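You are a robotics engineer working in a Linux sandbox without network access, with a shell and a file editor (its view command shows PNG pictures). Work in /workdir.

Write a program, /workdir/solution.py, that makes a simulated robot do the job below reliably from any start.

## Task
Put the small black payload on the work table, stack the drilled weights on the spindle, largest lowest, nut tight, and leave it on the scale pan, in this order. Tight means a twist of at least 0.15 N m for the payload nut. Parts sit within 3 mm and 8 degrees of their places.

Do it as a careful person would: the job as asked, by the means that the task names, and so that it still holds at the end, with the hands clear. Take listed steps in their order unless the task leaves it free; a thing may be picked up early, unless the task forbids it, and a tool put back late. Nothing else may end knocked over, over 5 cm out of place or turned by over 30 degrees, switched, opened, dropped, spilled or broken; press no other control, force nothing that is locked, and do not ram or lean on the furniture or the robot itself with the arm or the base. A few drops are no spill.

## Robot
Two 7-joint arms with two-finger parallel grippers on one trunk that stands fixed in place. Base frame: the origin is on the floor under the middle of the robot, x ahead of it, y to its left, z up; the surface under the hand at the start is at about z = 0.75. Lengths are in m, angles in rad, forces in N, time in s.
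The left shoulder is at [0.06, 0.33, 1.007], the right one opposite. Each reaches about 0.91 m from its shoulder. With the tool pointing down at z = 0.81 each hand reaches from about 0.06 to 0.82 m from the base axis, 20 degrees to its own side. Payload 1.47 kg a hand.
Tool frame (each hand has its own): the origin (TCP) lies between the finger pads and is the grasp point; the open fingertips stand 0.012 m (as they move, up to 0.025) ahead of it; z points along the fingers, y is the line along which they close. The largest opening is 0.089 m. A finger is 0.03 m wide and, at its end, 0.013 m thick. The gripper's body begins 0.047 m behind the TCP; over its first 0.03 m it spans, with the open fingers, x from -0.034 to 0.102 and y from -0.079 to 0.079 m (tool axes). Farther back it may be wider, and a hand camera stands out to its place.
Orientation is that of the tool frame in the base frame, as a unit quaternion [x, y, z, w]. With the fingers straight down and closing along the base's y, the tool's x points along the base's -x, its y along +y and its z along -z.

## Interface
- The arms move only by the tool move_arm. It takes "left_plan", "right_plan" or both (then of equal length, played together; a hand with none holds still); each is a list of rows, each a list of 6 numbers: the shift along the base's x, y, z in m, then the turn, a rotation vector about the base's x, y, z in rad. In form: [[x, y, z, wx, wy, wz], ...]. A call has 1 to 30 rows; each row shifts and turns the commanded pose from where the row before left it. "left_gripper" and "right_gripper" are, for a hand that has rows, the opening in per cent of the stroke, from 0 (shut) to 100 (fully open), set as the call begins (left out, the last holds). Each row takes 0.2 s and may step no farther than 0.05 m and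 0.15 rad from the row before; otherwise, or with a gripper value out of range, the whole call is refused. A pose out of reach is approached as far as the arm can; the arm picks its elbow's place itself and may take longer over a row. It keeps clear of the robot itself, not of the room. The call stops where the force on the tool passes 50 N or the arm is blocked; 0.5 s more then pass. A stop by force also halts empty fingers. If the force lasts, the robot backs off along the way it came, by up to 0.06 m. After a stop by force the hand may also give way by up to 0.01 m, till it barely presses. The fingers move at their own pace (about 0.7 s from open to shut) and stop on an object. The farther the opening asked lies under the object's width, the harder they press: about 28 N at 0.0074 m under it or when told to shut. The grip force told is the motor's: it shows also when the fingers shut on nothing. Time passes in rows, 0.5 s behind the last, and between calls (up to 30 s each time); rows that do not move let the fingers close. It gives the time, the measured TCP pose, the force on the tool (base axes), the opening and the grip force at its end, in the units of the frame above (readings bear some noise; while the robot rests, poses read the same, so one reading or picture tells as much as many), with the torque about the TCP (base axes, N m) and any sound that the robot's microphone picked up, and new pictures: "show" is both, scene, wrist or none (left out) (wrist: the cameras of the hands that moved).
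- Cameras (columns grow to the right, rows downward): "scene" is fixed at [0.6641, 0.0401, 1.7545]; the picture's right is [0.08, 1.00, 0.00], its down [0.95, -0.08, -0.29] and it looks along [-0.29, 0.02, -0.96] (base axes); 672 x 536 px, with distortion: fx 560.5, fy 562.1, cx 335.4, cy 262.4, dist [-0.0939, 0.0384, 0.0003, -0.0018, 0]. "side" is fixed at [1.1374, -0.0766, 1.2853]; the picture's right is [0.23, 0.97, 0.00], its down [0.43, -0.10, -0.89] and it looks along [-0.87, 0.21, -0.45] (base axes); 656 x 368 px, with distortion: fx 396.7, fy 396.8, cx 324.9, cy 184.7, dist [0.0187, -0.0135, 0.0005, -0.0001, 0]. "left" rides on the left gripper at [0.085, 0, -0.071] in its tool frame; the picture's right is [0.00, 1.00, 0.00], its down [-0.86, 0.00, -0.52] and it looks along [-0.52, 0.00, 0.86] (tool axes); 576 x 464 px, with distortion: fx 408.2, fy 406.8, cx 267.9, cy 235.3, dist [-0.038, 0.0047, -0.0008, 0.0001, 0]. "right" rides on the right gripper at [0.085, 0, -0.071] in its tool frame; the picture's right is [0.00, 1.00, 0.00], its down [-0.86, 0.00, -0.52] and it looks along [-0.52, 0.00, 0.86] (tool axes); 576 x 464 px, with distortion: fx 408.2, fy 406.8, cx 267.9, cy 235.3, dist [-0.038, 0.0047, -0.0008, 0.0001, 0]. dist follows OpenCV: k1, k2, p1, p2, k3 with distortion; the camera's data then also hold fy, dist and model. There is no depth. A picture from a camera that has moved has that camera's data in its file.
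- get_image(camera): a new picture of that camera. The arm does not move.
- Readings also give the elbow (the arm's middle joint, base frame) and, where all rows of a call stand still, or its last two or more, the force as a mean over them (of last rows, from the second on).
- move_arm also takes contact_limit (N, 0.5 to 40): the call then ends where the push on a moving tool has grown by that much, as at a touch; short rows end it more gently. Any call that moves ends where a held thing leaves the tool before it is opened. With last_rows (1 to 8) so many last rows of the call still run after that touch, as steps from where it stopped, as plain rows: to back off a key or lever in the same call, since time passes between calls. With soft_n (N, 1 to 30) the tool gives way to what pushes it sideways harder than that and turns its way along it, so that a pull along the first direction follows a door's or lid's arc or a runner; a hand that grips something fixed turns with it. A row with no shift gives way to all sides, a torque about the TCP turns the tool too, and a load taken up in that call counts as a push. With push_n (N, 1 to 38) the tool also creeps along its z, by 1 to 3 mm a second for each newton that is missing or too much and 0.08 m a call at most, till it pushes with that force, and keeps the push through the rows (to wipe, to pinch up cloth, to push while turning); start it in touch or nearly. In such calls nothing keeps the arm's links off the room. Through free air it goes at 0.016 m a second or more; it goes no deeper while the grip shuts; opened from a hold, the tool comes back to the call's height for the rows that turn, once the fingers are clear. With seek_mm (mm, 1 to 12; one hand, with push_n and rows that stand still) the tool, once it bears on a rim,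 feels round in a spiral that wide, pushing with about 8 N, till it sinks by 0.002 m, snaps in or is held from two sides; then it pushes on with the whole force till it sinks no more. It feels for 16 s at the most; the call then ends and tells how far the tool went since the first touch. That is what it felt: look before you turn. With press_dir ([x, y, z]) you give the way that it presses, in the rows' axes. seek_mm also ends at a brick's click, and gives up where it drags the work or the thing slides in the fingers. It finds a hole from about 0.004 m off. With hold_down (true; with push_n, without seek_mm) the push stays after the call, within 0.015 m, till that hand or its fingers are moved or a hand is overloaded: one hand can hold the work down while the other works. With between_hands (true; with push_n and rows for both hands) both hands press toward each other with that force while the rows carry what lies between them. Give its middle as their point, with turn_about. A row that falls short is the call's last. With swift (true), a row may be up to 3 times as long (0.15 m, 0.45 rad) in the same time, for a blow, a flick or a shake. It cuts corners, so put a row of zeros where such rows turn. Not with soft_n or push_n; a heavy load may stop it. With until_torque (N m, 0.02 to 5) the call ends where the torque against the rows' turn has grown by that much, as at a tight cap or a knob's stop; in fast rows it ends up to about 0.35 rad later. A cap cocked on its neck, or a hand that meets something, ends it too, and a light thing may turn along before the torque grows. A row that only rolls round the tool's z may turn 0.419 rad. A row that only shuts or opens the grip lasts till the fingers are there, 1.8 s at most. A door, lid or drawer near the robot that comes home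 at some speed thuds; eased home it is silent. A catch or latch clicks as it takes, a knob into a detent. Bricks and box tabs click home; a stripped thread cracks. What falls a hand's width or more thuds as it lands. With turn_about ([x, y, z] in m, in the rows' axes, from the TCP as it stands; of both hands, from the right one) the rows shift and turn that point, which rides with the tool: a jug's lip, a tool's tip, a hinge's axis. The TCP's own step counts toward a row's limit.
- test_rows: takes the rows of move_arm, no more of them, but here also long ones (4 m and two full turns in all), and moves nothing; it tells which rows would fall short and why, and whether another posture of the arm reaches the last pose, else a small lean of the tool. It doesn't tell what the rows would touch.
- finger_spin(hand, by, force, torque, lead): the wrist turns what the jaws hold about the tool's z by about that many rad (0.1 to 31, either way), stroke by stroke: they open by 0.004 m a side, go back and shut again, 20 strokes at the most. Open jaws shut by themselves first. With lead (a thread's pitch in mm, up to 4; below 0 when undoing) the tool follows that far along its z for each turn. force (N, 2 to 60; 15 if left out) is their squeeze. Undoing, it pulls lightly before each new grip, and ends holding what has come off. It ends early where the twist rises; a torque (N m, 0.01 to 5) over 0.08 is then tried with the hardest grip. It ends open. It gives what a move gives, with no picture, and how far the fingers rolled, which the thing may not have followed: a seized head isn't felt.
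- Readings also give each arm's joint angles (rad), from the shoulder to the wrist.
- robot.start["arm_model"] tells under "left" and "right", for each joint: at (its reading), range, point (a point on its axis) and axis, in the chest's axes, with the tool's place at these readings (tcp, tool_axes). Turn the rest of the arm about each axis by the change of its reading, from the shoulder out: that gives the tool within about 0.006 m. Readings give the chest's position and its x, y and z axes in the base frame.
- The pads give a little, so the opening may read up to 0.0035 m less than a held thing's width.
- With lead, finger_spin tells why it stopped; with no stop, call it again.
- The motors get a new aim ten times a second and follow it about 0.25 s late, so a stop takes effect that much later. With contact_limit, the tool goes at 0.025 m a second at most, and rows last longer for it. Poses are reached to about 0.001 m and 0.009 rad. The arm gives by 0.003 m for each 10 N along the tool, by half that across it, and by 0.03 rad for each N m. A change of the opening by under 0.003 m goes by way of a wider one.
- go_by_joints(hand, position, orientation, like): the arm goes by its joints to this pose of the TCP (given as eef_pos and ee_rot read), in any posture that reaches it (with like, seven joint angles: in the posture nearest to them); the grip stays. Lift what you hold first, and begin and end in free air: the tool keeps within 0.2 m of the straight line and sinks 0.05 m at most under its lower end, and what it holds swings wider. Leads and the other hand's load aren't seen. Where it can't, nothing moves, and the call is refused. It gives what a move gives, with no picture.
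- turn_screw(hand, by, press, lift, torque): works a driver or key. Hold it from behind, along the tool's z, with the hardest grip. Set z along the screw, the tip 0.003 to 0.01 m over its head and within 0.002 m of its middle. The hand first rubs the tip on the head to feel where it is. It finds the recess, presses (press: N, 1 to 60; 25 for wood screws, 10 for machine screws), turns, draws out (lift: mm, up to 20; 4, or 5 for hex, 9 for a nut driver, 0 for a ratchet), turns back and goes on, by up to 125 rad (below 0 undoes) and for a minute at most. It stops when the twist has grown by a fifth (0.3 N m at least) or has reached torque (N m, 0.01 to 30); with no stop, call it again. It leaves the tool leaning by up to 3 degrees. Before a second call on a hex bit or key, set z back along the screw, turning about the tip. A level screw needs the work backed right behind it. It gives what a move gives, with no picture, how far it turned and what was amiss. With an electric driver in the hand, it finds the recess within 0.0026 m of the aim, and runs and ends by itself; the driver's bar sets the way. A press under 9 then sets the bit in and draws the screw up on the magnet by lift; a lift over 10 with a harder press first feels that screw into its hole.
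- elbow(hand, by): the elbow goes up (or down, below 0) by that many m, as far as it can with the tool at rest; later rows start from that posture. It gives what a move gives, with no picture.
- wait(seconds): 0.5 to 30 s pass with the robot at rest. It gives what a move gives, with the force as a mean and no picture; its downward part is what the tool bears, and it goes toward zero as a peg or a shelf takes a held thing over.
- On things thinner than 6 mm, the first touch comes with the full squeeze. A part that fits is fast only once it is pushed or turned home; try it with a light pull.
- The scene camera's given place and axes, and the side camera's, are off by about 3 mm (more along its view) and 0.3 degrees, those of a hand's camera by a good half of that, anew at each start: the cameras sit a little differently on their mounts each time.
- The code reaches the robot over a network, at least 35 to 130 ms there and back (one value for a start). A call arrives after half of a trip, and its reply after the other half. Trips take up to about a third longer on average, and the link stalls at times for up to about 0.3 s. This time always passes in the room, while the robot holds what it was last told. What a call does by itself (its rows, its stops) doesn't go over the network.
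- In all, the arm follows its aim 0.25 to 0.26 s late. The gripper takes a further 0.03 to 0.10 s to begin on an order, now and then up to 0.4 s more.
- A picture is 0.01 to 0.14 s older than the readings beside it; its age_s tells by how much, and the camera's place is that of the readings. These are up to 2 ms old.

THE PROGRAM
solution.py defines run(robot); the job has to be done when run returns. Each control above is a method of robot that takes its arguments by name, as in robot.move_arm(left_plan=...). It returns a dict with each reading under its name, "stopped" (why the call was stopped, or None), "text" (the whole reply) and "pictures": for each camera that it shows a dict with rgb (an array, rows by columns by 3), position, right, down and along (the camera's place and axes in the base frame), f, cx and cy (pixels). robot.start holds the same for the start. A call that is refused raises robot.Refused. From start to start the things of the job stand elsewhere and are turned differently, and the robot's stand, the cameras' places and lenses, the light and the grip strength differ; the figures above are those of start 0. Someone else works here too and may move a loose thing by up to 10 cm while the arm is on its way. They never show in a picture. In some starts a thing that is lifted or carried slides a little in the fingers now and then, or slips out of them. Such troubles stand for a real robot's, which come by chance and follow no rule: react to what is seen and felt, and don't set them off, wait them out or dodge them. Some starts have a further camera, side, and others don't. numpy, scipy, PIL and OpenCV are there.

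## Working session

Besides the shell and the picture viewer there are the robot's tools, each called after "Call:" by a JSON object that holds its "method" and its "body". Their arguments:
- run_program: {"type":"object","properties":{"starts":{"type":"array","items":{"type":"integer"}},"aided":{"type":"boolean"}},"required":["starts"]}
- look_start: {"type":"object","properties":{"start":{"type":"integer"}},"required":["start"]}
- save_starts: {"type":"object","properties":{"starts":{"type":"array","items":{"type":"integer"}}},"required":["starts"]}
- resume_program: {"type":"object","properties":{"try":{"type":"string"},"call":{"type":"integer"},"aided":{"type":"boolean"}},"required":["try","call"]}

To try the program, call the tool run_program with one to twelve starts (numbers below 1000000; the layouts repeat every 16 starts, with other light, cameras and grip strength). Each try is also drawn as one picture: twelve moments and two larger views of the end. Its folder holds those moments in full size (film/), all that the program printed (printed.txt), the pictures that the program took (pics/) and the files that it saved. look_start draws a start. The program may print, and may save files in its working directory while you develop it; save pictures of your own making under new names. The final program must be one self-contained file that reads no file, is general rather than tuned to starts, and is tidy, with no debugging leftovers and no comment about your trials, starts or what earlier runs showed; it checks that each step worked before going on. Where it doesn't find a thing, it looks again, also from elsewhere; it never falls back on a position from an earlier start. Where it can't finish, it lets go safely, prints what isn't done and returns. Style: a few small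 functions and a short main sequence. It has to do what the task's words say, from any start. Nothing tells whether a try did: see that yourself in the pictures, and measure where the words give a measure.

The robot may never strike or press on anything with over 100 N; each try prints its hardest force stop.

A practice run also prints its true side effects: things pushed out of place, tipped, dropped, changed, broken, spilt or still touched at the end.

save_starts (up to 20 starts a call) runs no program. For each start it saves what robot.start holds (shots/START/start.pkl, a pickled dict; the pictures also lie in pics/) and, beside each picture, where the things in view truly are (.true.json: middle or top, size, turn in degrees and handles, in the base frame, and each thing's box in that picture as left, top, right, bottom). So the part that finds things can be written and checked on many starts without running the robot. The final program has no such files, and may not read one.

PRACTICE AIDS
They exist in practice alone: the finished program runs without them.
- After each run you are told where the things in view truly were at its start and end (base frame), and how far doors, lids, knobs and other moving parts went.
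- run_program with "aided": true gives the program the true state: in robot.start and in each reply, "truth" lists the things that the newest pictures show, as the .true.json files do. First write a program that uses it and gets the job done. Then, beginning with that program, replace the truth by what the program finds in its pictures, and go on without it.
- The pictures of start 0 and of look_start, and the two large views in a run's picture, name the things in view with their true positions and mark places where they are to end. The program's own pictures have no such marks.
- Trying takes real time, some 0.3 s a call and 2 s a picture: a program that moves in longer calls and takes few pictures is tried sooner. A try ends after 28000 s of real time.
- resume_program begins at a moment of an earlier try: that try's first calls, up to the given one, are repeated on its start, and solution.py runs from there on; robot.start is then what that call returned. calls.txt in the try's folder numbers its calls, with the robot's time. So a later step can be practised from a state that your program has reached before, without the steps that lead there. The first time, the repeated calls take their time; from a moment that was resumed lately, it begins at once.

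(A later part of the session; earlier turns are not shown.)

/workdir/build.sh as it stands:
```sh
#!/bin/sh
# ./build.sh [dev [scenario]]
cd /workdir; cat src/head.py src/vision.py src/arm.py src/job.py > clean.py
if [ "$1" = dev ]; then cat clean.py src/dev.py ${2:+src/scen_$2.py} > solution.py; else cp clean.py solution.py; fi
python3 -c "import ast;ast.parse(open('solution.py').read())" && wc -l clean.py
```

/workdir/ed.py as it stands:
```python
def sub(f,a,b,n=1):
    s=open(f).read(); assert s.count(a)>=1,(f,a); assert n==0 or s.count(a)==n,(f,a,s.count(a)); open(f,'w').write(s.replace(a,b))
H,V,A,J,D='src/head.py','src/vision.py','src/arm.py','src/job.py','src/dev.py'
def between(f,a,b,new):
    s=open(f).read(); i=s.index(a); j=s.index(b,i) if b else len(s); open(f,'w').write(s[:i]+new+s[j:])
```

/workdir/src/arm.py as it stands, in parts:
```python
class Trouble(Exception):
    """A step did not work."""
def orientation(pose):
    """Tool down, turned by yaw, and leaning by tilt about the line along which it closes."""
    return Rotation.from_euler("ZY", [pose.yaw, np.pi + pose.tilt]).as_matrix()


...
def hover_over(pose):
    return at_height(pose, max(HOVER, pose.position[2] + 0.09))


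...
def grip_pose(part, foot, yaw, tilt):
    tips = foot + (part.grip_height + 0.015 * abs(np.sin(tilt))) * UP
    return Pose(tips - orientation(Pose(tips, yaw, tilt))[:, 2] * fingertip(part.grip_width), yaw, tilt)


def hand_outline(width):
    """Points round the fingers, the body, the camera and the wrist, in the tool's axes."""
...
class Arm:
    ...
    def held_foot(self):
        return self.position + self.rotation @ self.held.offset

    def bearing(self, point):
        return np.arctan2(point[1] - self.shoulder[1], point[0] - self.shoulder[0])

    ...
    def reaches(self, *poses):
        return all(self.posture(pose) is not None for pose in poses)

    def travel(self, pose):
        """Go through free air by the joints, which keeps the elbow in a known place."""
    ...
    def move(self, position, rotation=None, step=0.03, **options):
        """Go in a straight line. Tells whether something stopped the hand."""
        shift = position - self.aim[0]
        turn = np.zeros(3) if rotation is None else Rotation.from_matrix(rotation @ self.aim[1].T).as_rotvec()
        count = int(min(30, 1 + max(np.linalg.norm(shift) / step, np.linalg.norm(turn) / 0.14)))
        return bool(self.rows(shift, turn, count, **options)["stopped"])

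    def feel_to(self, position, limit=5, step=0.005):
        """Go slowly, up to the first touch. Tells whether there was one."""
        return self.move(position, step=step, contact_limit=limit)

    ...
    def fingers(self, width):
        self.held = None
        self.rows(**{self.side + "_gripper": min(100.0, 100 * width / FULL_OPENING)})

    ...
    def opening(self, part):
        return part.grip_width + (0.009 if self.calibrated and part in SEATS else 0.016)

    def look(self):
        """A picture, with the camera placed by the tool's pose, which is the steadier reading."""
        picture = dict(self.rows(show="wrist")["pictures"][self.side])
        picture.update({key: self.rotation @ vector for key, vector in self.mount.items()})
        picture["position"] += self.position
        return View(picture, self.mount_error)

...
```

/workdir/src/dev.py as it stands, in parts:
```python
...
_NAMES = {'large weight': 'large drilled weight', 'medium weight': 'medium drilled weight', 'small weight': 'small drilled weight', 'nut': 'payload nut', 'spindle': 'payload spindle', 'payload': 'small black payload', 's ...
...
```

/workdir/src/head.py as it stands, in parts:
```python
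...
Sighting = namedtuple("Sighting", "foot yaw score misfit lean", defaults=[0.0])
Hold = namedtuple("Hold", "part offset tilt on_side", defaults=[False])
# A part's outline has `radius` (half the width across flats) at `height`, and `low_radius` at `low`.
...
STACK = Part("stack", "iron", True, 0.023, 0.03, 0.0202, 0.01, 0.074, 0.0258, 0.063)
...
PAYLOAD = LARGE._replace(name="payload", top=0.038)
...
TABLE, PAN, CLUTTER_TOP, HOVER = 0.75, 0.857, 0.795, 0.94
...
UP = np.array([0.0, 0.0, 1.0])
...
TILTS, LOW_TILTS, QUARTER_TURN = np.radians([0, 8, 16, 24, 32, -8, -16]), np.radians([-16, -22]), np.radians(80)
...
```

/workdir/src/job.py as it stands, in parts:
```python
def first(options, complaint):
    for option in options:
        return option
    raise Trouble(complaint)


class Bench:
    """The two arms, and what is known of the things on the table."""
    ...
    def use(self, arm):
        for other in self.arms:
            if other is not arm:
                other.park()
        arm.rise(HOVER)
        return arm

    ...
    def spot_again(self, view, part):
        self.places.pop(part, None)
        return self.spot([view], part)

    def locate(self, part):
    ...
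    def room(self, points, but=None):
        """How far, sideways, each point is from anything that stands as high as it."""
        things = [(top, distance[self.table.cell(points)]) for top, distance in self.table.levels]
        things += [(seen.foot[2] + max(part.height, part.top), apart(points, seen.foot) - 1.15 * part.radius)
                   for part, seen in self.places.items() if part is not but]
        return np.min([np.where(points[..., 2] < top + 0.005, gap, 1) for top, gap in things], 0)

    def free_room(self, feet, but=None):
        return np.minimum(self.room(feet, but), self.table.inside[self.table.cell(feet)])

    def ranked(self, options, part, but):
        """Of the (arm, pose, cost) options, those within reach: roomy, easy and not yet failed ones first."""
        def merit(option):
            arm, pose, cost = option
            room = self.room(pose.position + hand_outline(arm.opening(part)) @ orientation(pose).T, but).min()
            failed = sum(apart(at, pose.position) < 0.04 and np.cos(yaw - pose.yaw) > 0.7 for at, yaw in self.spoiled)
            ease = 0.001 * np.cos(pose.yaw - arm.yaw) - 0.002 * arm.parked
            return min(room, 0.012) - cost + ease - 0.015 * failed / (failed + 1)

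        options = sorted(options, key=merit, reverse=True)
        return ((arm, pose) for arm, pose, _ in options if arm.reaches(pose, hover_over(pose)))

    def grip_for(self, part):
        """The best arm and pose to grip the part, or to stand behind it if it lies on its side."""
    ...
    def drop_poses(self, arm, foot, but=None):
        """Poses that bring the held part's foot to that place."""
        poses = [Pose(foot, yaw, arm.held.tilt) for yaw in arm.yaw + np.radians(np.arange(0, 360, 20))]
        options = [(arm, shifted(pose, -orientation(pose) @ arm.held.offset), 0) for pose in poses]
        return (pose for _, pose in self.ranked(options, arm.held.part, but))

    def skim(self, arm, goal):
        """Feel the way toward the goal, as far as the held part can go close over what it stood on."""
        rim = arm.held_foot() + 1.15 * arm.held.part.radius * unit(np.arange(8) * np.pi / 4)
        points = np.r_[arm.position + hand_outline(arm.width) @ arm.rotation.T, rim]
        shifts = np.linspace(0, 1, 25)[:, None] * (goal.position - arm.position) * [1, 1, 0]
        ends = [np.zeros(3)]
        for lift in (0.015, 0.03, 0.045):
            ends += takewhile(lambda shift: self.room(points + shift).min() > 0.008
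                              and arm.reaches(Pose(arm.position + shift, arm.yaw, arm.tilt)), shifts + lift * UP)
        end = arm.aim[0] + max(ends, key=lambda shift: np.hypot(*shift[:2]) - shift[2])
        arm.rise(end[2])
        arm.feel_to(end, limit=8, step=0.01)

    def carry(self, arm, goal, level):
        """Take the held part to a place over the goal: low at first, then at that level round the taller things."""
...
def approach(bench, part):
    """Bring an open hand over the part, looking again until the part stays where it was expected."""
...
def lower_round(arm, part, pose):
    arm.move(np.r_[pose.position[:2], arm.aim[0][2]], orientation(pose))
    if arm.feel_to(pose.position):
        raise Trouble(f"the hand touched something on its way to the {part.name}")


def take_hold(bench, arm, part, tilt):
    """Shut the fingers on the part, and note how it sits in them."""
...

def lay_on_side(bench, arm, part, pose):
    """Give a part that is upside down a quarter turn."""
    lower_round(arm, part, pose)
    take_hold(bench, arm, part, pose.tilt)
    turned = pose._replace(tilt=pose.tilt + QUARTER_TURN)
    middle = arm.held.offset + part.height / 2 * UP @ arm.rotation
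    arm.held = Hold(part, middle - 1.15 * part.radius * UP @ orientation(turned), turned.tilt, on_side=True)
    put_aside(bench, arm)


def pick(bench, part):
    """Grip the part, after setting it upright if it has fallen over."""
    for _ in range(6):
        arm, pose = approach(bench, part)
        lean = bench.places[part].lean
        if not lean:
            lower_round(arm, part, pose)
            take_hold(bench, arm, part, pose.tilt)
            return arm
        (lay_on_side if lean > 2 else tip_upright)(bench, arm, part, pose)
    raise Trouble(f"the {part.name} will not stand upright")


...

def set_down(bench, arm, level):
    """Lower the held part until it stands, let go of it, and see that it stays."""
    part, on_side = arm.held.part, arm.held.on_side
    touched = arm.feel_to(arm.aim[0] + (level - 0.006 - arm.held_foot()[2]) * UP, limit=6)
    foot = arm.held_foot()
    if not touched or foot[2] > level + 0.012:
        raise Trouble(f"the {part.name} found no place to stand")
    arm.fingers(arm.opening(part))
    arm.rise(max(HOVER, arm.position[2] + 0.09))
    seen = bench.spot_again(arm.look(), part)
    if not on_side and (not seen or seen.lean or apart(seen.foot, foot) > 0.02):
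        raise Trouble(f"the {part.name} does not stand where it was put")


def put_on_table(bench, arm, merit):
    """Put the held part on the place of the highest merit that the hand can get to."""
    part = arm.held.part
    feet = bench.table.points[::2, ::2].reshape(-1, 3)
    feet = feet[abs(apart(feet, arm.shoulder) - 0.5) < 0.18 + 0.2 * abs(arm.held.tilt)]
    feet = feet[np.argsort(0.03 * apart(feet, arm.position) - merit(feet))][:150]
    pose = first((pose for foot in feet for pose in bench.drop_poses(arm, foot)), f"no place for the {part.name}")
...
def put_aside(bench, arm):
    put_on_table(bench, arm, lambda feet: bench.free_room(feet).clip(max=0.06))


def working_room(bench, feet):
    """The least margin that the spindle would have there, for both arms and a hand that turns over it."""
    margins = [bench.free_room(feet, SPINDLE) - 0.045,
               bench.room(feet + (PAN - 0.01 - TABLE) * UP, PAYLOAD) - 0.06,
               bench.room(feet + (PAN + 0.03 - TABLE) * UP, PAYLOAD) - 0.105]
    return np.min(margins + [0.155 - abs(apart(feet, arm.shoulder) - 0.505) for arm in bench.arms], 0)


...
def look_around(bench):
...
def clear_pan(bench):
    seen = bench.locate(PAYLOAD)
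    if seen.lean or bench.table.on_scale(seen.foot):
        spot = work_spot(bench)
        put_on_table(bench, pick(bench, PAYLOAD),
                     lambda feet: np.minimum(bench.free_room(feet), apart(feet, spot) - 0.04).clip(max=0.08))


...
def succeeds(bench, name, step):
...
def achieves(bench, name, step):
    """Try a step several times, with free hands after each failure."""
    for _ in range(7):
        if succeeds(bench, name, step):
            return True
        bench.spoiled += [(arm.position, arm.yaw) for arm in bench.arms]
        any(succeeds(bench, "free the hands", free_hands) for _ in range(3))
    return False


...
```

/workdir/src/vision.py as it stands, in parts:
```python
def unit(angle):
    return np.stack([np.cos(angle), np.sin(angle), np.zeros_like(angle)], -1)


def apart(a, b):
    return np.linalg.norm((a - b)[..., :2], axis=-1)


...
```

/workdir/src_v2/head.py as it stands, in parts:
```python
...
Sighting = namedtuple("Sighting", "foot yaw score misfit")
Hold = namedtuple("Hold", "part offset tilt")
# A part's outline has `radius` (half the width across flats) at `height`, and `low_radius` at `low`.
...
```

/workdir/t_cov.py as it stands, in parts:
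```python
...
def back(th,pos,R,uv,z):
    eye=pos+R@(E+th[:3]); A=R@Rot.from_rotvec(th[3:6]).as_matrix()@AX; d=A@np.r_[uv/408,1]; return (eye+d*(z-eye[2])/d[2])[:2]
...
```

Call:
{"method": "run_program", "body": {"starts": [4,7], "aided": true}}

```text
start 4: the program ran to its end; ended at 1015 s after 420 calls; force stops 0; side effects: none; picture: runs/018_start4/film.png
truly, at the start (base frame, m): small black payload middle [0.477, 0.238, 0.875], turned 2.0 degrees; work table top [0.657, -0.15, 0.75], turned 0.0 degrees; scale pan top [0.481, 0.242, 0.857], turned -6.0 degrees; payload spindle middle [0.281, -0.001, 0.785], turned -74.0 degrees; large drilled weight middle [0.538, 0.013, 0.76], turned 116.0 degrees; medium drilled weight middle [0.243, 0.083, 0.758], turned -30.0 degrees; small drilled weight middle [0.464, -0.004, 0.756], turned -114.0 degrees; payload nut middle [0.643, 0.036, 0.757], turned -6.0 degrees; two kilo iron weight middle [0.366, 0.249, 0.879], turned 29.0 degrees; steel scale pan middle [0.425, 0.248, 0.851], turned -6.0 degrees; scale power switch middle [0.304, 0.225, 0.805], turned to 12.0 degrees (shut -12.0, open 12.0); five hundred gram iron weight middle [0.396, -0.128, 0.769], turned -6.0 degrees; zero key middle [0.455, 0.114, 0.821], slid to -0.0 (shut 0.0, open 0.001); pieces key middle [0.448, 0.099, 0.809], slid to -0.0 (shut 0.0, open 0.001); tare key middle [0.473, 0.112, 0.821], slid to -0.0 (shut 0.0, open 0.001); memory plus key middle [0.466, 0.097, 0.809], slid to -0.0 (shut 0.0, open 0.001)
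truly, at the end (base frame, m): small black payload middle [0.651, 0.291, 0.768], turned 55.0 degrees; scale pan top [0.481, 0.242, 0.857], turned -6.0 degrees; payload spindle middle [0.293, -0.009, 0.785], turned -60.0 degrees; large drilled weight middle [0.571, 0.013, 0.76], turned -158.0 degrees; medium drilled weight middle [0.493, 0.015, 0.758], turned 128.0 degrees; small drilled weight middle [0.463, -0.003, 0.756], turned -114.0 degrees; payload nut middle [0.68, -0.009, 0.757], turned -36.0 degrees; weight case lid middle [0.7, -0.16, 0.8], turned to -0.0 degrees (shut 0.0, open 105.0); wooden weight case middle [0.7, -0.16, 0.765], turned 0.0 degrees; lid middle [0.27, -0.485, 0.96], turned -55.0 degrees; fifty gram iron weight middle [0.512, -0.128, 0.762], turned 20.0 degrees; hundred gram iron weight middle [0.468, -0.106, 0.764], turned -12.0 degrees; two hundred gram iron weight middle [0.468, -0.16, 0.766], turned 10.0 degrees; nut middle [0.673, -0.292, 0.758], turned 21.0 degrees; nut middle [0.659, -0.303, 0.758], turned 13.0 degrees; nut middle [0.572, -0.286, 0.758], turned 51.0 degrees
truly, parts that move: scale power switch turns from -12 (shut) to 12 (open) degrees: 12 at the start, 12 to 12 on the way, 12 at the end; zero key slides from 0 (shut) to 1 (open) mm: -0 at the start, -0 to -0 on the way, -0 at the end; pieces key slides from 0 (shut) to 1 (open) mm: -0 at the start, -0 to -0 on the way, -0 at the end; tare key slides from 0 (shut) to 1 (open) mm: -0 at the start, -0 to -0 on the way, -0 at the end; memory plus key slides from 0 (shut) to 1 (open) mm: -0 at the start, -0 to -0 on the way, -0 at the end; unit key slides from 0 (shut) to 1 (open) mm: -0 at the start, -0 to -0 on the way, -0 at the end; cal key slides from 0 (shut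) to 1 (open) mm: -0 at the start, -0 to -0 on the way, -0 at the end; weight case lid turns from 0 (shut) to 105 (open) degrees: -0 at the start, -0 to -0 on the way, -0 at the end
Could not lay large weight: the large weight found no place to stand.
Could not lay medium weight: the right arm refused to move: it found no way there; nothing moved.
Could not free: the right arm refused to move: it found no way there; nothing moved.
Could not right medium weight: the medium weight is not where it was seen.
Could not free: the medium weight found no place to stand.
Could not right medium weight: the right arm refused to move: it found no way there; nothing moved.
Could not free: the medium weight found no place to stand.
Could not lay small weight: the hand touched something on its way to the small weight.
Could not right small weight: the hand touched something on its way to the small weight.
Could not right small weight: the hand touched something on its way to the small weight.
Could not lay nut: the right arm refused to move: it found no way there; nothing moved.
Could not right nut: the nut does not stand where it was put.
Could not right nut: the nut is not where it was seen.

start 7: the program ran to its end; ended at 1633 s after 647 calls; force stops 1, the hardest at 55 N; side effects: payload tipped; scale is still touched; load small is still touched; picture: runs/018_start7/film.png
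truly, at the start (base frame, m): small black payload middle [0.54, 0.173, 0.875], turned 8.0 degrees; work table top [0.707, -0.2, 0.75], turned 0.0 degrees; scale pan top [0.544, 0.177, 0.857], turned 0.0 degrees; payload spindle middle [0.298, -0.07, 0.785], turned -159.0 degrees; large drilled weight middle [0.313, 0.016, 0.76], turned 124.0 degrees; medium drilled weight middle [0.293, 0.119, 0.758], turned -103.0 degrees; small drilled weight middle [0.684, 0.15, 0.756], turned -129.0 degrees; payload nut middle [0.483, -0.037, 0.757], turned -160.0 degrees; two kilo iron weight middle [0.429, 0.171, 0.879], turned 36.0 degrees; steel scale pan middle [0.488, 0.177, 0.851], turned 0.0 degrees; scale power switch middle [0.37, 0.141, 0.805], turned to 12.0 degrees (shut -12.0, open 12.0); bench scale middle [0.488, 0.151, 0.802], turned 0.0 degrees; zero key middle [0.532, 0.047, 0.821], slid to -0.0 (shut 0.0, open 0.001); pieces key middle [0.527, 0.032, 0.809], slid to -0.0 (shut 0.0, open 0.001); tare key middle [0.55, 0.047, 0.821], slid to -0.0 (shut 0.0, open 0.001); one kilo iron weight middle [0.35, -0.186, 0.773], turned 4.0 degrees
truly, at the end (base frame, m): small black payload middle [0.71, 0.322, 0.773], turned -3.0 degrees; scale pan top [0.543, 0.176, 0.857], turned 0.0 degrees; payload spindle middle [0.298, -0.068, 0.785], turned -156.0 degrees; large drilled weight middle [0.655, 0.053, 0.76], turned 113.0 degrees; medium drilled weight middle [0.461, -0.076, 0.766], turned -27.0 degrees; small drilled weight middle [0.672, 0.134, 0.795], turned 101.0 degrees; payload nut middle [0.528, -0.053, 0.757], turned -55.0 degrees; unit key middle [0.568, 0.047, 0.821], slid to -0.0 (shut 0.0, open 0.001); zero key middle [0.532, 0.047, 0.821],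 slid to -0.0 (shut 0.0, open 0.001); pieces key middle [0.527, 0.032, 0.809], slid to -0.0 (shut 0.0, open 0.001); tare key middle [0.55, 0.047, 0.821], slid to -0.0 (shut 0.0, open 0.001); memory plus key middle [0.545, 0.032, 0.809], slid to -0.0 (shut 0.0, open 0.001); cal key middle [0.563, 0.032, 0.809], slid to -0.0 (shut 0.0, open 0.001); bench scale middle [0.488, 0.151, 0.802], turned 0.0 degrees; steel scale pan middle [0.487, 0.177, 0.851], turned 0.0 degrees; hundred gram iron weight middle [0.518, -0.156, 0.764], turned -12.0 degrees
truly, parts that move: scale power switch turns from -12 (shut) to 12 (open) degrees: 12 at the start, 12 to 12 on the way, 12 at the end; zero key slides from 0 (shut) to 1 (open) mm: -0 at the start, -0 to -0 on the way, -0 at the end; pieces key slides from 0 (shut) to 1 (open) mm: -0 at the start, -0 to -0 on the way, -0 at the end; tare key slides from 0 (shut) to 1 (open) mm: -0 at the start, -0 to -0 on the way, -0 at the end; unit key slides from 0 (shut) to 1 (open) mm: -0 at the start, -0 to -0 on the way, -0 at the end; memory plus key slides from 0 (shut) to 1 (open) mm: -0 at the start, -0 to -0 on the way, -0 at the end; cal key slides from 0 (shut) to 1 (open) mm: -0 at the start, -0 to -0 on the way, -0 at the end; weight case lid turns from 0 (shut) to 105 (open) degrees: -0 at the start, -0 to -0 on the way, -0 at the end
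Could not right payload: the payload will not stand upright.
Could not right payload: the payload will not stand upright.
Could not lay large weight: the left arm refused to move: it found no way there; nothing moved.
Could not free: the left arm refused to move: it found no way there; nothing moved.
Could not right large weight: the large weight is nowhere to be seen.
Could not right large weight: the large weight is not where it was seen.
Could not lay medium weight: the right arm refused to move: it found no way there; nothing moved.
Could not free: the right arm refused to move: it found no way there; nothing moved.
Could not right medium weight: the medium weight is not where it was seen.
Could not free: the medium weight found no place to stand.
Could not right medium weight: the medium weight is not where it was seen.
Could not free: the medium weight found no place to stand.
Could not lay small weight: the left arm did not get there: stopped (left hand): the force on the tool passed its limit at 55 N (the readings are from after the stop); the commanded pose is now the measured one.
Could not free: the medium weight found no place to stand.
Could not right small weight: the right arm refused to move: it found no way there; nothing moved.
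Could not free: the medium weight found no place to stand.
Could not right small weight: the right arm refused to move: it found no way there; nothing moved.
Could not free: the medium weight found no place to stand.
Could not right nut: the nut is not where it was seen.
Could not free: a place is out of the left arm's reach.
Could not right nut: the nut does not stand where it was put.
Could not free: the small weight found no place to stand.
```

```bash
cd /workdir; cat > tr.sh <<'E'
#!/bin/sh
# tr.sh RUN [from] [count]
sed 's/name: [a-z ]*,//; s/size: [^]]*],//; s/,foot_top_z: [^]]*]//; s/TROUBLE/!!/' runs/$1/trace.txt | tail -n +${2:-2} | head -${3:-70} | grep -v "free_hands $" | cut -c1-150
E
chmod +x tr.sh; ./tr.sh 018_start4 5 75; echo; ./tr.sh 018_start7 5 30
```

```text
26 t61 put_on_table [0.624 0.237 0.939]
26 t61 clear_pan 
===== payload
29 t64 approach (pay,l,([0.624,0.237,0.776]),yaw,182,tilt,0,room,36.0,([0.9,0.6],0.0,0),lean,0,(1.37))
34 t78 take_hold (pay,[1.7,-0.3,29.1],([0.9,0.6],0.0,0))
   skim 17 lift 15 left 1
42 t93 put_on_table [0.63  0.219 0.939]
42 t93 lay_on_side ((1.4),{centre: [0.647,0.227,0.773],yaw: 11.0,tilt: 82})
51 t114 tip_upright ((1.4),([0.8,17.9],15.0,82))
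54 t119 approach (pay,l,([0.645,0.181,0.81 ]),yaw,267,tilt,0,room,30.5,([1.6,18.0],15.0,82),lean,82,(0.56))
62 t139 tip_upright ((1.4),([0.8,17.5],15.0,82))
65 t143 approach (pay,l,([0.646,0.193,0.81 ]),yaw,267,tilt,0,room,32.0,([1.2,17.9],15.0,82),lean,82,(0.58))
73 t164 tip_upright (False,{centre: [0.648,0.251,0.773],yaw: 12.0,tilt: 82})
87 t196 approach (pay,l,([0.644,0.203,0.81 ]),yaw,176,tilt,0,room,66.0,([1.1,18.3],15.0,82),lean,82,(0.61))
95 t217 tip_upright (False,{centre: [0.648,0.254,0.773],yaw: 10.0,tilt: 82})
109 t252 approach (pay,l,([0.643,0.206,0.81 ]),yaw,175,tilt,0,room,65.1,([1.3,17.9],15.0,82),lean,82,(0.62))
117 t272 tip_upright (0.0,([0.7,0.4],0.0,0))
120 t277 approach (pay,l,([0.652,0.291,0.776]),yaw,175,tilt,0,room,62.1,([0.9,0.2],0.0,0),lean,0,(1.38))
123 t289 take_hold (pay,[0.2,0.2,25.4],([0.9,0.2],0.0,0))
   end {centre: [0.651,0.291,0.768],yaw: 55.0,tilt: 0}
===== large weight
130 t300 approach (lar,l,([0.538,0.013,0.776]),yaw,116,tilt,0,room,14.6,([-0.1,0.5],0.0,0),lean,0,(0.98))
135 t314 take_hold (lar,[2.1,-0.0,29.3],([-0.1,0.5],0.0,0))
   skim 0 lift 0 left 14
139 t324 put_on_table !! the large weight found no place to stand
139 t324 lay_on_side !! the large weight found no place to stand
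   skim 0 lift 0 left 1
146 t334 put_on_table [0.528 0.004 0.94 ]
149 t343 approach (lar,l,([0.508,0.022,0.81 ]),yaw,82,tilt,0,room,16.0,([10.4,-0.8],15.0,82),lean,82,(0.84))
157 t362 tip_upright (0.0,([0.2,-0.0],0.0,0))
160 t367 approach (lar,l,([0.571,0.013,0.776]),yaw,82,tilt,0,room,15.0,([0.2,0.4],0.0,0),lean,0,(0.97))
164 t379 take_hold (lar,[-0.4,-0.5,25.5],([0.6,1.0],0.0,0))
   end {centre: [0.571,0.013,0.76],yaw: -158.0,tilt: 0}
===== medium weight
171 t390 approach (med,l,([0.246,0.085,0.779]),yaw,30,tilt,8,room,8.0,([0.2,0.1],0.0,0),lean,0,(0.68))
177 t411 take_hold (med,[2.5,-0.2,31.4],([0.2,0.1],0.0,0))
   skim 0 lift 0 left 126
REFUSED go_by_joints it found no way there; nothing moved
181 t416 put_on_table !! the right arm refused to move: it found no way there; nothing moved
181 t416 lay_on_side !! the right arm refused to move: it found no way there; nothing moved
   skim 2 lift 0 left 12
REFUSED go_by_joints it found no way there; nothing moved
184 t419 put_on_table !! the right arm refused to move: it found no way there; nothing moved
184 t419 free_hands !! the right arm refused to move: it found no way there; nothing moved
282 t661 approach !! the medium weight is not where it was seen
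   skim 447 lift 16 left 0
287 t704 put_on_table !! the medium weight found no place to stand
287 t704 free_hands !! the medium weight found no place to stand
REFUSED go_by_joints it found no way there; nothing moved
290 t707 approach !! the right arm refused to move: it found no way there; nothing moved
   skim 1 lift 0 left 1
294 t717 put_on_table !! the medium weight found no place to stand
294 t717 free_hands !! the medium weight found no place to stand
   end {centre: [0.356,-0.452,1.177],yaw: 158.0,tilt: 32}
===== small weight
  ! 297 move_arm None [(heard,thud)]
298 t723 approach (sma,r,([ 0.466,-0.005, 0.778]),yaw,123,tilt,0,room,20.0,([2.3,-1.6],0.0,0),lean,0,(0.77))
302 t741 lay_on_side !! the hand touched something on its way to the small weight
310 t759 approach (sma,r,([ 0.462,-0.006, 0.778]),yaw,65,tilt,0,room,32.0,([-0.8,-3.2],0.0,0),lean,0,(0.77))
317 t778 approach (sma,r,([ 0.462,-0.006, 0.778]),yaw,65,tilt,0,room,32.0,([-0.7,-3.4],0.0,0),lean,0,(0.8))
   end {centre: [0.463,-0.003,0.756],yaw: -114.0,tilt: 0}
===== nut
324 t798 approach (nut,r,([0.641,0.034,0.778]),yaw,60,tilt,0,room,19.1,([-2.1,-2.0],0.0,0),lean,0,(0.88))
329 t813 take_hold (nut,[2.0,-0.5,31.9],([-2.1,-2.0],0.0,0))
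   skim 22 lift 15 left 1
REFUSED go_by_joints it found no way there; nothing moved
333 t817 put_on_table !! the right arm refused to move: it found no way there; nothing moved
333 t817 lay_on_side !! the right arm refused to move: it found no way there; nothing moved
   skim 0 lift 0 left 13
340 t831 put_on_table [0.633 0.003 0.94 ]

26 t60 put_on_table [0.695 0.252 0.939]
26 t60 clear_pan 
===== payload
29 t62 approach (pay,l,([0.695,0.255,0.776]),yaw,188,tilt,0,room,40.2,([-1.1,2.6],0.0,0),lean,0,(1.34))
34 t78 take_hold (pay,[1.4,-0.2,28.5],([-1.1,2.6],0.0,0))
   skim 16 lift 14 left 1
42 t91 put_on_table [0.696 0.244 0.94 ]
42 t91 lay_on_side ((1.4),{centre: [0.712,0.252,0.773],yaw: 3.0,tilt: 82})
51 t111 tip_upright ((1.4),([-2.5,17.4],3.0,82))
68 t149 approach (pay,l,([0.713,0.208,0.81 ]),yaw,183,tilt,0,room,64.0,([-1.9,20.6],3.0,82),lean,82,(0.75))
76 t168 tip_upright ((1.4),([-1.7,20.3],3.0,82))
79 t172 approach (pay,l,([0.712,0.213,0.81 ]),yaw,183,tilt,0,room,64.0,([-1.6,20.2],3.0,82),lean,82,(0.76))
87 t192 tip_upright ((1.4),([-1.8,19.9],3.0,82))
90 t196 approach (pay,l,([0.712,0.219,0.81 ]),yaw,183,tilt,0,room,64.0,([-1.7,20.1],3.0,82),lean,82,(0.76))
98 t216 tip_upright ((1.4),([-1.9,20.0],3.0,82))
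101 t221 approach (pay,l,([0.712,0.223,0.81 ]),yaw,183,tilt,0,room,64.0,([-2.0,20.2],3.0,82),lean,82,(0.76))
109 t241 tip_upright ((1.4),([-2.2,20.1],3.0,82))
112 t247 approach (pay,l,([0.711,0.228,0.81 ]),yaw,182,tilt,0,room,64.0,([-1.6,20.4],3.0,82),lean,82,(0.68))
120 t266 tip_upright ((1.4),([-2.2,20.4],3.0,82))
123 t270 approach (pay,l,([0.71 ,0.237,0.81 ]),yaw,180,tilt,0,room,64.0,([-1.6,20.5],3.0,82),lean,82,(0.68))
131 t290 tip_upright ((1.4),([-1.7,19.8],3.0,82))
135 t295 approach (pay,l,([0.709,0.245,0.81 ]),yaw,180,tilt,0,room,64.0,([-1.5,19.9],3.0,82),lean,82,(0.71))
143 t314 tip_upright ((1.4),([-1.6,19.8],3.0,82))
146 t320 approach (pay,l,([0.709,0.252,0.81 ]),yaw,179,tilt,0,room,60.5,([-1.1,19.9],3.0,82),lean,82,(0.67))
154 t339 tip_upright ((1.4),([-1.5,20.0],3.0,82))
157 t345 approach (pay,l,([0.708,0.258,0.81 ]),yaw,178,tilt,0,room,60.0,([-1.0,19.9],3.0,82),lean,82,(0.68))
165 t364 tip_upright ((1.4),([-0.6,20.0],3.0,82))
168 t370 approach (pay,l,([0.708,0.262,0.81 ]),yaw,178,tilt,0,room,60.0,([-0.2,20.3],3.0,82),lean,82,(0.68))
176 t389 tip_upright ((1.4),([-1.0,20.3],3.0,82))
```

```bash
cd /workdir; python3 lg.py 018_start7 68 75 l | cut -c1-200; cat > solution.py <<'E'
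import numpy as np
def run(robot):
    def go(d, n=1, **k):
        r = robot.move_arm(left_plan=[[*(np.array(d) / n), 0, 0, 0]] * n, **k)
        t = r.get('truth'); t = t.get('things', t) if isinstance(t, dict) else t
        t = [x for x in t or [] if x['name'] == 'small black payload']
        if t and 'show' in k: print(np.round(r['left_eef_pos'][1:], 3), t[0]['centre'][1:], t[0]['tilt'])
        return r
    go([0, 0, 0], left_gripper=0)
    go([0, 0, -0.13], 30, contact_limit=5)
    go([0, 0.015, 0], 3, show='both')
    for k in range(5): go([0, 0.0076, 0.0033], 3, show='wrist')
    go([0, 0.008, 0], 3, show='wrist')
E
```

```text
68 t149.3 move [('l',1,[0.0,0.0,0.0,0.0,0.0,0.0])] {'show': 'wrist'} |l [0.7134,0.2092,0.94] y182.6 F[0.1,0.1,0.0] T[-0.01,0.01,0.0] w0.0625 g0.2
69 t152.7 move [('l',1,[0.0,0.0,0.0,0.0,0.0,0.0])] {'left_gripper': 0.0} |l [0.7134,0.2092,0.94] y182.6 F[0.6,0.6,0.6] T[0.0,0.02,0.01] w0.0 g20.5
70 t153.5 move [('l',1,[0.0001,-0.0013,0.0,-0.0,0.0,-0.0001])]  |l [0.7127,0.2077,0.9398] y182.6 F[1.2,-0.2,0.3] T[0.01,-0.01,0.01] w0.0 g20.8
71 t159.5 move [('l',27,[0.0,0.0,-0.1301,0.0,0.0,0.0])] {'contact_limit': 5} |l [0.7137,0.2076,0.8104] y182.6 F[0.5,0.8,1.1] T[-0.02,-0.01,0.02] w0.0 g20.6
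72 t161.3 move [('l',6,[-0.0007,0.015,0.0,0.0,0.0,0.0])] {'contact_limit': 8} |l [0.7127,0.2237,0.8104] y182.6 F[0.0,-0.4,0.4] T[0.01,-0.03,0.01] w0.0 g20.2
73 t164.7 move [('l',14,[-0.0018,0.038,0.0165,0.0,0.0,0.0])] {'contact_limit': 8} |l [0.7113,0.2602,0.8274] y182.6 F[-0.7,-1.3,0.0] T[0.02,0.0,0.03] w0.0 g20.5
74 t165.8 move [('l',3,[-0.0004,0.008,0.0,0.0,0.0,0.0])] {'contact_limit': 8} |l [0.711,0.2685,0.8274] y182.7 F[-0.3,0.0,-0.3] T[-0.02,-0.02,0.03] w0.0 g20.3
75 t167.3 move [('l',4,[0.0,0.0,0.1136,0.0,0.0,0.0])]  |l [0.7124,0.2681,0.938] y182.7 F[0.3,-0.4,-0.7] T[-0.02,0.01,-0.03] w0.0 g20.5
```

Call:
{"method": "resume_program", "body": {"try": "018_start7", "call": 68, "aided": true}}

```text
start 7: the program ran to its end; ended at 165 s after 9 calls; force stops 0; side effects: payload tipped; picture: runs/019_start7/film.png
truly, at the start (base frame, m): small black payload middle [0.54, 0.173, 0.875], turned 8.0 degrees; work table top [0.707, -0.2, 0.75], turned 0.0 degrees; scale pan top [0.544, 0.177, 0.857], turned 0.0 degrees; payload spindle middle [0.298, -0.07, 0.785], turned -159.0 degrees; large drilled weight middle [0.313, 0.016, 0.76], turned 124.0 degrees; medium drilled weight middle [0.293, 0.119, 0.758], turned -103.0 degrees; small drilled weight middle [0.684, 0.15, 0.756], turned -129.0 degrees; payload nut middle [0.483, -0.037, 0.757], turned -160.0 degrees; two kilo iron weight middle [0.429, 0.171, 0.879], turned 36.0 degrees; steel scale pan middle [0.488, 0.177, 0.851], turned 0.0 degrees; scale power switch middle [0.37, 0.141, 0.805], turned to 12.0 degrees (shut -12.0, open 12.0); bench scale middle [0.488, 0.151, 0.802], turned 0.0 degrees; zero key middle [0.532, 0.047, 0.821], slid to -0.0 (shut 0.0, open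 0.001); pieces key middle [0.527, 0.032, 0.809], slid to -0.0 (shut 0.0, open 0.001); tare key middle [0.55, 0.047, 0.821], slid to -0.0 (shut 0.0, open 0.001); one kilo iron weight middle [0.35, -0.186, 0.773], turned 4.0 degrees
truly, at the end (base frame, m): small black payload middle [0.681, 0.252, 0.773], turned 8.0 degrees; scale pan top [0.544, 0.177, 0.857], turned 0.0 degrees; payload spindle middle [0.298, -0.07, 0.785], turned -159.0 degrees; large drilled weight middle [0.313, 0.016, 0.76], turned 124.0 degrees; medium drilled weight middle [0.293, 0.119, 0.758], turned -103.0 degrees; small drilled weight middle [0.684, 0.15, 0.756], turned -129.0 degrees; payload nut middle [0.483, -0.037, 0.757], turned -160.0 degrees; steel scale pan middle [0.488, 0.177, 0.851], turned 0.0 degrees; lid middle [0.32, -0.535, 0.96], turned -55.0 degrees; bench scale middle [0.488, 0.151, 0.802], turned 0.0 degrees; unit key middle [0.568, 0.047, 0.821], slid to -0.0 (shut 0.0, open 0.001); tare key middle [0.55, 0.047, 0.821], slid to -0.0 (shut 0.0, open 0.001); cal key middle [0.563, 0.032, 0.809], slid to -0.0 (shut 0.0, open 0.001); zero key middle [0.532, 0.047, 0.821], slid to -0.0 (shut 0.0, open 0.001); memory plus key middle [0.545, 0.032, 0.809], slid to -0.0 (shut 0.0, open 0.001); pieces key middle [0.527, 0.032, 0.809], slid to -0.0 (shut 0.0, open 0.001)
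truly, parts that move: scale power switch turns from -12 (shut) to 12 (open) degrees: 12 at the start, 12 to 12 on the way, 12 at the end; zero key slides from 0 (shut) to 1 (open) mm: -0 at the start, -0 to -0 on the way, -0 at the end; pieces key slides from 0 (shut) to 1 (open) mm: -0 at the start, -0 to -0 on the way, -0 at the end; tare key slides from 0 (shut) to 1 (open) mm: -0 at the start, -0 to -0 on the way, -0 at the end; unit key slides from 0 (shut) to 1 (open) mm: -0 at the start, -0 to -0 on the way, -0 at the end; memory plus key slides from 0 (shut) to 1 (open) mm: -0 at the start, -0 to -0 on the way, -0 at the end; cal key slides from 0 (shut) to 1 (open) mm: -0 at the start, -0 to -0 on the way, -0 at the end
[0.225 0.811] [0.252, 0.773] 82
[0.232 0.815] [0.252, 0.773] 82
[0.24  0.817] [0.252, 0.773] 82
[0.246 0.82 ] [0.252, 0.773] 82
[0.254 0.824] [0.252, 0.773] 82
[0.261 0.827] [0.252, 0.773] 82
[0.27  0.827] [0.252, 0.773] 82
```

```bash
cd /workdir; cat > src/scen_tip.py <<'E'


def _lay(bench, part):
    bench.missed.add(part)
    approach(bench, part)
    bench.places[part] = bench.places[part]._replace(lean=np.pi)
    arm, pose = bench.grip_for(part)
    bench.use(arm).travel(hover_over(pose)); arm.fingers(arm.opening(part))
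    lay_on_side(bench, arm, part, pose)
def _run(robot):
    bench = Bench(robot)
    look_around(bench)
    clear_pan(bench)
    part = PAYLOAD; arm = bench.left
    for turn, height, rise, fwd in ((90, .036, .0165, .038), (0, .036, .0165, .038), (90, .030, .016, .034), (90, .026, .02, .034), (0, .030, .016, .034)):
        if not bench.locate(part).lean: _lay(bench, part)
        approach(bench, part); seen = bench.places[part]; back = -unit(seen.yaw)
        poses = [grip_pose(part._replace(grip_width=0, grip_height=height), seen.foot - (.036 + .028) * back, seen.yaw + np.radians(turn + k), 0) for k in (0, 180)]
        pose = max([p for p in poses if arm.reaches(p)], key=lambda p: bench.room(p.position + hand_outline(0) @ orientation(p).T, part).min())
        bench.use(arm).travel(hover_over(pose)); arm.fingers(0); lower_round(arm, part, pose)
        out = []; c0 = None
        for shift in [0.015 * back] + [(fwd * back + rise * UP) / 5] * 5 + [0.008 * back]:
            arm.feel_to(arm.aim[0] + shift, limit=8, step=0.003); arm.look(); t = _TRUTH[_NAMES[part.name]]
            out.append((round(1000 * (np.array(t['centre']) - seen.foot) @ back), t['tilt']))
        print(turn, height, rise, fwd, out)
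        arm.rise(HOVER); bench.spot_again(arm.look(), part)
E
./build.sh dev tip
```

```text
1004 clean.py
```

Call:
{"method": "run_program", "body": {"starts": [4], "aided": true}}

```text
start 4: the program ran to its end; ended at 94 s after 39 calls; force stops 0; side effects: payload tipped; payload is still touched; picture: runs/020_start4/film.png
truly, at the start (base frame, m): small black payload middle [0.477, 0.238, 0.875], turned 2.0 degrees; work table top [0.657, -0.15, 0.75], turned 0.0 degrees; scale pan top [0.481, 0.242, 0.857], turned -6.0 degrees; payload spindle middle [0.281, -0.001, 0.785], turned -74.0 degrees; large drilled weight middle [0.538, 0.013, 0.76], turned 116.0 degrees; medium drilled weight middle [0.243, 0.083, 0.758], turned -30.0 degrees; small drilled weight middle [0.464, -0.004, 0.756], turned -114.0 degrees; payload nut middle [0.643, 0.036, 0.757], turned -6.0 degrees; two kilo iron weight middle [0.366, 0.249, 0.879], turned 29.0 degrees; steel scale pan middle [0.425, 0.248, 0.851], turned -6.0 degrees; scale power switch middle [0.304, 0.225, 0.805], turned to 12.0 degrees (shut -12.0, open 12.0); five hundred gram iron weight middle [0.396, -0.128, 0.769], turned -6.0 degrees; zero key middle [0.455, 0.114, 0.821], slid to -0.0 (shut 0.0, open 0.001); pieces key middle [0.448, 0.099, 0.809], slid to -0.0 (shut 0.0, open 0.001); tare key middle [0.473, 0.112, 0.821], slid to -0.0 (shut 0.0, open 0.001); memory plus key middle [0.466, 0.097, 0.809], slid to -0.0 (shut 0.0, open 0.001)
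truly, at the end (base frame, m): small black payload middle [0.635, 0.24, 0.776], turned -100.0 degrees; scale pan top [0.481, 0.242, 0.857], turned -6.0 degrees; payload spindle middle [0.281, -0.001, 0.785], turned -74.0 degrees; large drilled weight middle [0.538, 0.013, 0.76], turned 116.0 degrees; medium drilled weight middle [0.243, 0.083, 0.758], turned -30.0 degrees; small drilled weight middle [0.464, -0.004, 0.756], turned -114.0 degrees; payload nut middle [0.643, 0.036, 0.757], turned -6.0 degrees; unit key middle [0.491, 0.11, 0.821], slid to -0.0 (shut 0.0, open 0.001); bench scale middle [0.422, 0.222, 0.802], turned -6.0 degrees; tare key middle [0.473, 0.112, 0.821], slid to -0.0 (shut 0.0, open 0.001); cal key middle [0.484, 0.096, 0.809], slid to -0.0 (shut 0.0, open 0.001); steel scale pan middle [0.425, 0.248, 0.851], turned -6.0 degrees; memory plus key middle [0.466, 0.097, 0.809], slid to -0.0 (shut 0.0, open 0.001); zero key middle [0.455, 0.114, 0.821], slid to -0.0 (shut 0.0, open 0.001); pieces key middle [0.448, 0.099, 0.809], slid to -0.0 (shut 0.0, open 0.001); lid middle [0.27, -0.485, 0.96], turned -55.0 degrees
truly, parts that move: scale power switch turns from -12 (shut) to 12 (open) degrees: 12 at the start, 12 to 12 on the way, 12 at the end; zero key slides from 0 (shut) to 1 (open) mm: -0 at the start, -0 to -0 on the way, -0 at the end; pieces key slides from 0 (shut) to 1 (open) mm: -0 at the start, -0 to -0 on the way, -0 at the end; tare key slides from 0 (shut) to 1 (open) mm: -0 at the start, -0 to -0 on the way, -0 at the end; memory plus key slides from 0 (shut) to 1 (open) mm: -0 at the start, -0 to -0 on the way, -0 at the end; unit key slides from 0 (shut) to 1 (open) mm: -0 at the start, -0 to -0 on the way, -0 at the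 end; cal key slides from 0 (shut) to 1 (open) mm: -0 at the start, -0 to -0 on the way, -0 at the end; weight case lid turns from 0 (shut) to 105 (open) degrees: -0 at the start, -0 to -0 on the way, -0 at the end
   ~~~~^^^^^^^^^^^^^
  File "solution.py", line 1095, in _lay
    lay_on_side(bench, arm, part, pose)
    ~~~~~~~~~~~^^^^^^^^^^^^^^^^^^^^^^^^
  File "solution.py", line 1033, in w
    try: out = f(*a, **k)
               ~^^^^^^^^^
  File "solution.py", line 692, in lay_on_side
    put_aside(bench, arm)
    ~~~~~~~~~^^^^^^^^^^^^
  File "solution.py", line 746, in put_aside
    put_on_table(bench, arm, lambda feet: bench.free_room(feet).clip(max=0.06))
    ~~~~~~~~~~~~^^^^^^^^^^^^^^^^^^^^^^^^^^^^^^^^^^^^^^^^^^^^^^^^^^^^^^^^^^^^^^^
  File "solution.py", line 1033, in w
    try: out = f(*a, **k)
               ~^^^^^^^^^
  File "solution.py", line 742, in put_on_table
    set_down(bench, arm, TABLE)
    ~~~~~~~~^^^^^^^^^^^^^^^^^^^
  File "solution.py", line 726, in set_down
    raise Trouble(f"the {part.name} found no place to stand")
<run_path>.Trouble: the payload found no place to stand
```

```bash
cd /workdir; python3 lg.py 020_start4 33 39 l | cut -c1-220; python3 lg.py 018_start4 136 139 l | cut -c1-220;  python3 lg.py 018_start4 142 144 l | cut -c1-220
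```

```text
33 t81.8 move [('l',30,[0.0,0.0,-0.1606,0.0,0.0,0.0])] {'contact_limit': 5} |l [0.6301,0.236,0.7772] y181.8 F[-0.2,-0.3,-0.5] T[-0.01,0.04,-0.01] w0.0624 g0.0
34 t83.4 move [('l',1,[0.0,0.0,0.0,0.0,0.0,0.0])] {'left_gripper': 0.0} |l [0.6302,0.236,0.7776] y181.8 F[0.3,-0.6,0.8] T[-0.05,-0.01,-0.02] w0.0461 g28.0
35 t84.9 move [('l',1,[0.0,0.0,0.015,0.0,0.0,0.0])]  |l [0.6298,0.2361,0.7922] y181.8 F[0.4,-0.9,-2.8] T[-0.01,0.01,-0.01] w0.0461 g27.9
36 t86.2 move [('l',2,[0.0043,0.0155,0.0,0.0,0.0,0.0])] {'contact_limit': 8} |l [0.634,0.251,0.7927] y181.8 F[-0.2,-0.2,-3.3] T[-0.02,-0.03,0.02] w0.0461 g27.8
37 t87.3 move [('l',2,[0.0,0.0,0.0372,0.0,0.0,0.0])]  |l [0.6338,0.2511,0.83] y182.0 F[-1.3,0.1,-4.1] T[0.02,-0.06,0.0] w0.0461 g28.2
38 t91.5 go_b  {'hand': 'left'} |l [0.6344,0.2513,0.8315] y81.8 F[0.2,-1.3,-2.7] T[0.05,0.01,-0.03] w0.0461 g27.8
39 t94.4 move [('l',11,[0.0,0.0,-0.0512,0.0,0.0,0.0])] {'contact_limit': 6} |l [0.6358,0.2482,0.7851] y81.6 F[-0.2,1.4,0.7] T[-0.04,0.02,-0.03] w0.0461 g27.4
136 t315.7 move [('l',1,[0.0,0.0,0.0,0.0,0.0,0.0])] {'contact_limit': 8} |l [0.5406,0.008,0.7787] y116.1 F[-0.2,0.0,0.7] T[-0.04,0.02,0.01] w0.0459 g27.8
137 t316.7 move [('l',2,[0.0,0.0,0.0533,0.0,0.0,0.0])]  |l [0.5409,0.0076,0.8319] y116.1 F[0.1,-0.4,-2.7] T[-0.03,-0.02,-0.01] w0.0459 g27.5
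138 t321.1 go_b  {'hand': 'left'} |l [0.527,0.0052,0.8321] y176.0 F[0.5,0.8,-1.6] T[0.04,0.04,0.01] w0.0459 g27.5
139 t324.0 move [('l',11,[0.0,0.0,-0.0525,0.0,0.0,0.0])] {'contact_limit': 6} |l [0.5277,0.0047,0.7835] y176.2 F[-0.3,1.5,4.2] T[0.05,-0.05,0.02] w0.0459 g27.8
142 t327.1 go_b  {'hand': 'left'} |l [0.5269,0.0051,0.8453] y176.1 F[0.1,0.2,-1.7] T[0.0,0.01,0.01] w0.0459 g27.4
143 t330.8 move [('l',14,[0.0,0.0,-0.0656,0.0,0.0,0.0])] {'contact_limit': 6} |l [0.5282,0.0039,0.7837] y176.1 F[0.6,-0.1,-0.1] T[-0.04,-0.03,-0.04] w0.0459 g27.3 STOP
144 t331.9 move [('l',1,[0.0,0.0,0.0,0.0,0.0,0.0])] {'left_gripper': 69.74128233970754} |l [0.5271,0.0052,0.7834] y176.2 F[-0.1,0.1,0.8] T[0.03,0.01,0.0] w0.0624 g0.1
```

```bash
cd /workdir; python3 - <<'E'
from ed import *
sub(H,'Hold = namedtuple("Hold", "part offset tilt on_side", defaults=[False])','Hold = namedtuple("Hold", "part offset tilt")')
sub(J,'''    def ranked(self''','''    def hand_room(self, pose, opening, but=None):
        return self.room(pose.position + hand_outline(opening) @ orientation(pose).T, but).min()

    def ranked(self''')
sub(J,'room = self.room(pose.position + hand_outline(arm.opening(part)) @ orientation(pose).T, but).min()','room = self.hand_room(pose, arm.opening(part), but)')
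sub(J,'''    def skim(self''','''    def table_poses(self, arm, merit):
        """Poses that put the held part on the table, the places of the highest merit first."""
        feet = self.table.points[::2, ::2].reshape(-1, 3)
        feet = feet[abs(apart(feet, arm.shoulder) - 0.52) < 0.2 + 0.1 * abs(arm.held.tilt)]
        for foot in feet[np.argsort(0.03 * apart(feet, arm.position) - merit(feet))][:600]:
            yield from self.drop_poses(arm, foot)

    def open_ground(self, feet):
        return self.free_room(feet).clip(max=0.06)

    def skim(self''')
between(J,'def lay_on_side','def pick','''def lay_on_side(bench, arm, part, pose):
    """Give a part that is upside down a quarter turn, at a place where the hand has room to lean back."""
    def leaning(pose):
        return pose._replace(tilt=pose.tilt + QUARTER_TURN)

    lower_round(arm, part, pose)
    take_hold(bench, arm, part, pose.tilt)
    pose = first((pose for pose in bench.table_poses(arm, bench.open_ground)
                  if np.cos(pose.yaw - arm.bearing(pose.position)) < -0.6 and arm.reaches(leaning(pose))
                  and min(bench.hand_room(p, arm.opening(part)) for p in (pose, leaning(pose))) > 0.005),
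                 f"no room to turn the {part.name} over")
    bench.carry(arm, pose, CLUTTER_TOP + 0.015)
    arm.move(pose.position + 0.035 * UP, orientation(leaning(pose)))
    arm.let_go()
    arm.move(arm.aim[0], orientation(pose._replace(tilt=0)))
    bench.spot_again(arm.look(), part)


''')
between(J,'def set_down','def working_room','''def set_down(bench, arm, level):
    """Lower the held part until it stands, let go of it, and see that it stays."""
    part = arm.held.part
    touched = arm.feel_to(arm.aim[0] + (level - 0.012 - arm.held_foot()[2]) * UP, limit=6)
    foot = arm.held_foot()
    if not touched or foot[2] > level + 0.012:
        raise Trouble(f"the {part.name} found no place to stand")
    arm.release()
    seen = bench.spot_again(arm.look(), part)
    if not seen or seen.lean or apart(seen.foot, foot) > 0.02:
        raise Trouble(f"the {part.name} does not stand where it was put")


def put_on_table(bench, arm, merit):
    pose = first(bench.table_poses(arm, merit), f"no place for the {arm.held.part.name}")
    bench.carry(arm, pose, max(arm.held_foot()[2] + 0.015, CLUTTER_TOP + 0.015))
    set_down(bench, arm, TABLE)


''')
sub(J,'put_aside(bench, arm)','put_on_table(bench, arm, bench.open_ground)')
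sub(J,'''            arm.fingers(arm.opening(part))
            arm.rise(HOVER)
            bench.places[STACK]''','''            arm.release()
            bench.places[STACK]''')
sub(J,'''        any(succeeds(bench, "free the hands", free_hands) for _ in range(3))
''','''        if not any(succeeds(bench, "free the hands", free_hands) for _ in range(3)):
            succeeds(bench, "let go", lambda bench: [arm.let_go() for arm in bench.arms if arm.held])
''')
sub(A,'''    def look(self):''','''    def release(self):
        self.fingers(self.opening(self.held.part))
        self.rise(max(HOVER, self.position[2] + 0.09))

    def let_go(self):
        """Lower what the hand holds till it meets something, and leave it there."""
        self.feel_to(np.r_[self.aim[0][:2], TABLE], limit=6)
        self.release()

    def look(self):''')
E
sed -i 's/^        print(turn, height/        print(turn, height/' src/scen_tip.py; ./build.sh dev tip
```

```text
1024 clean.py
```

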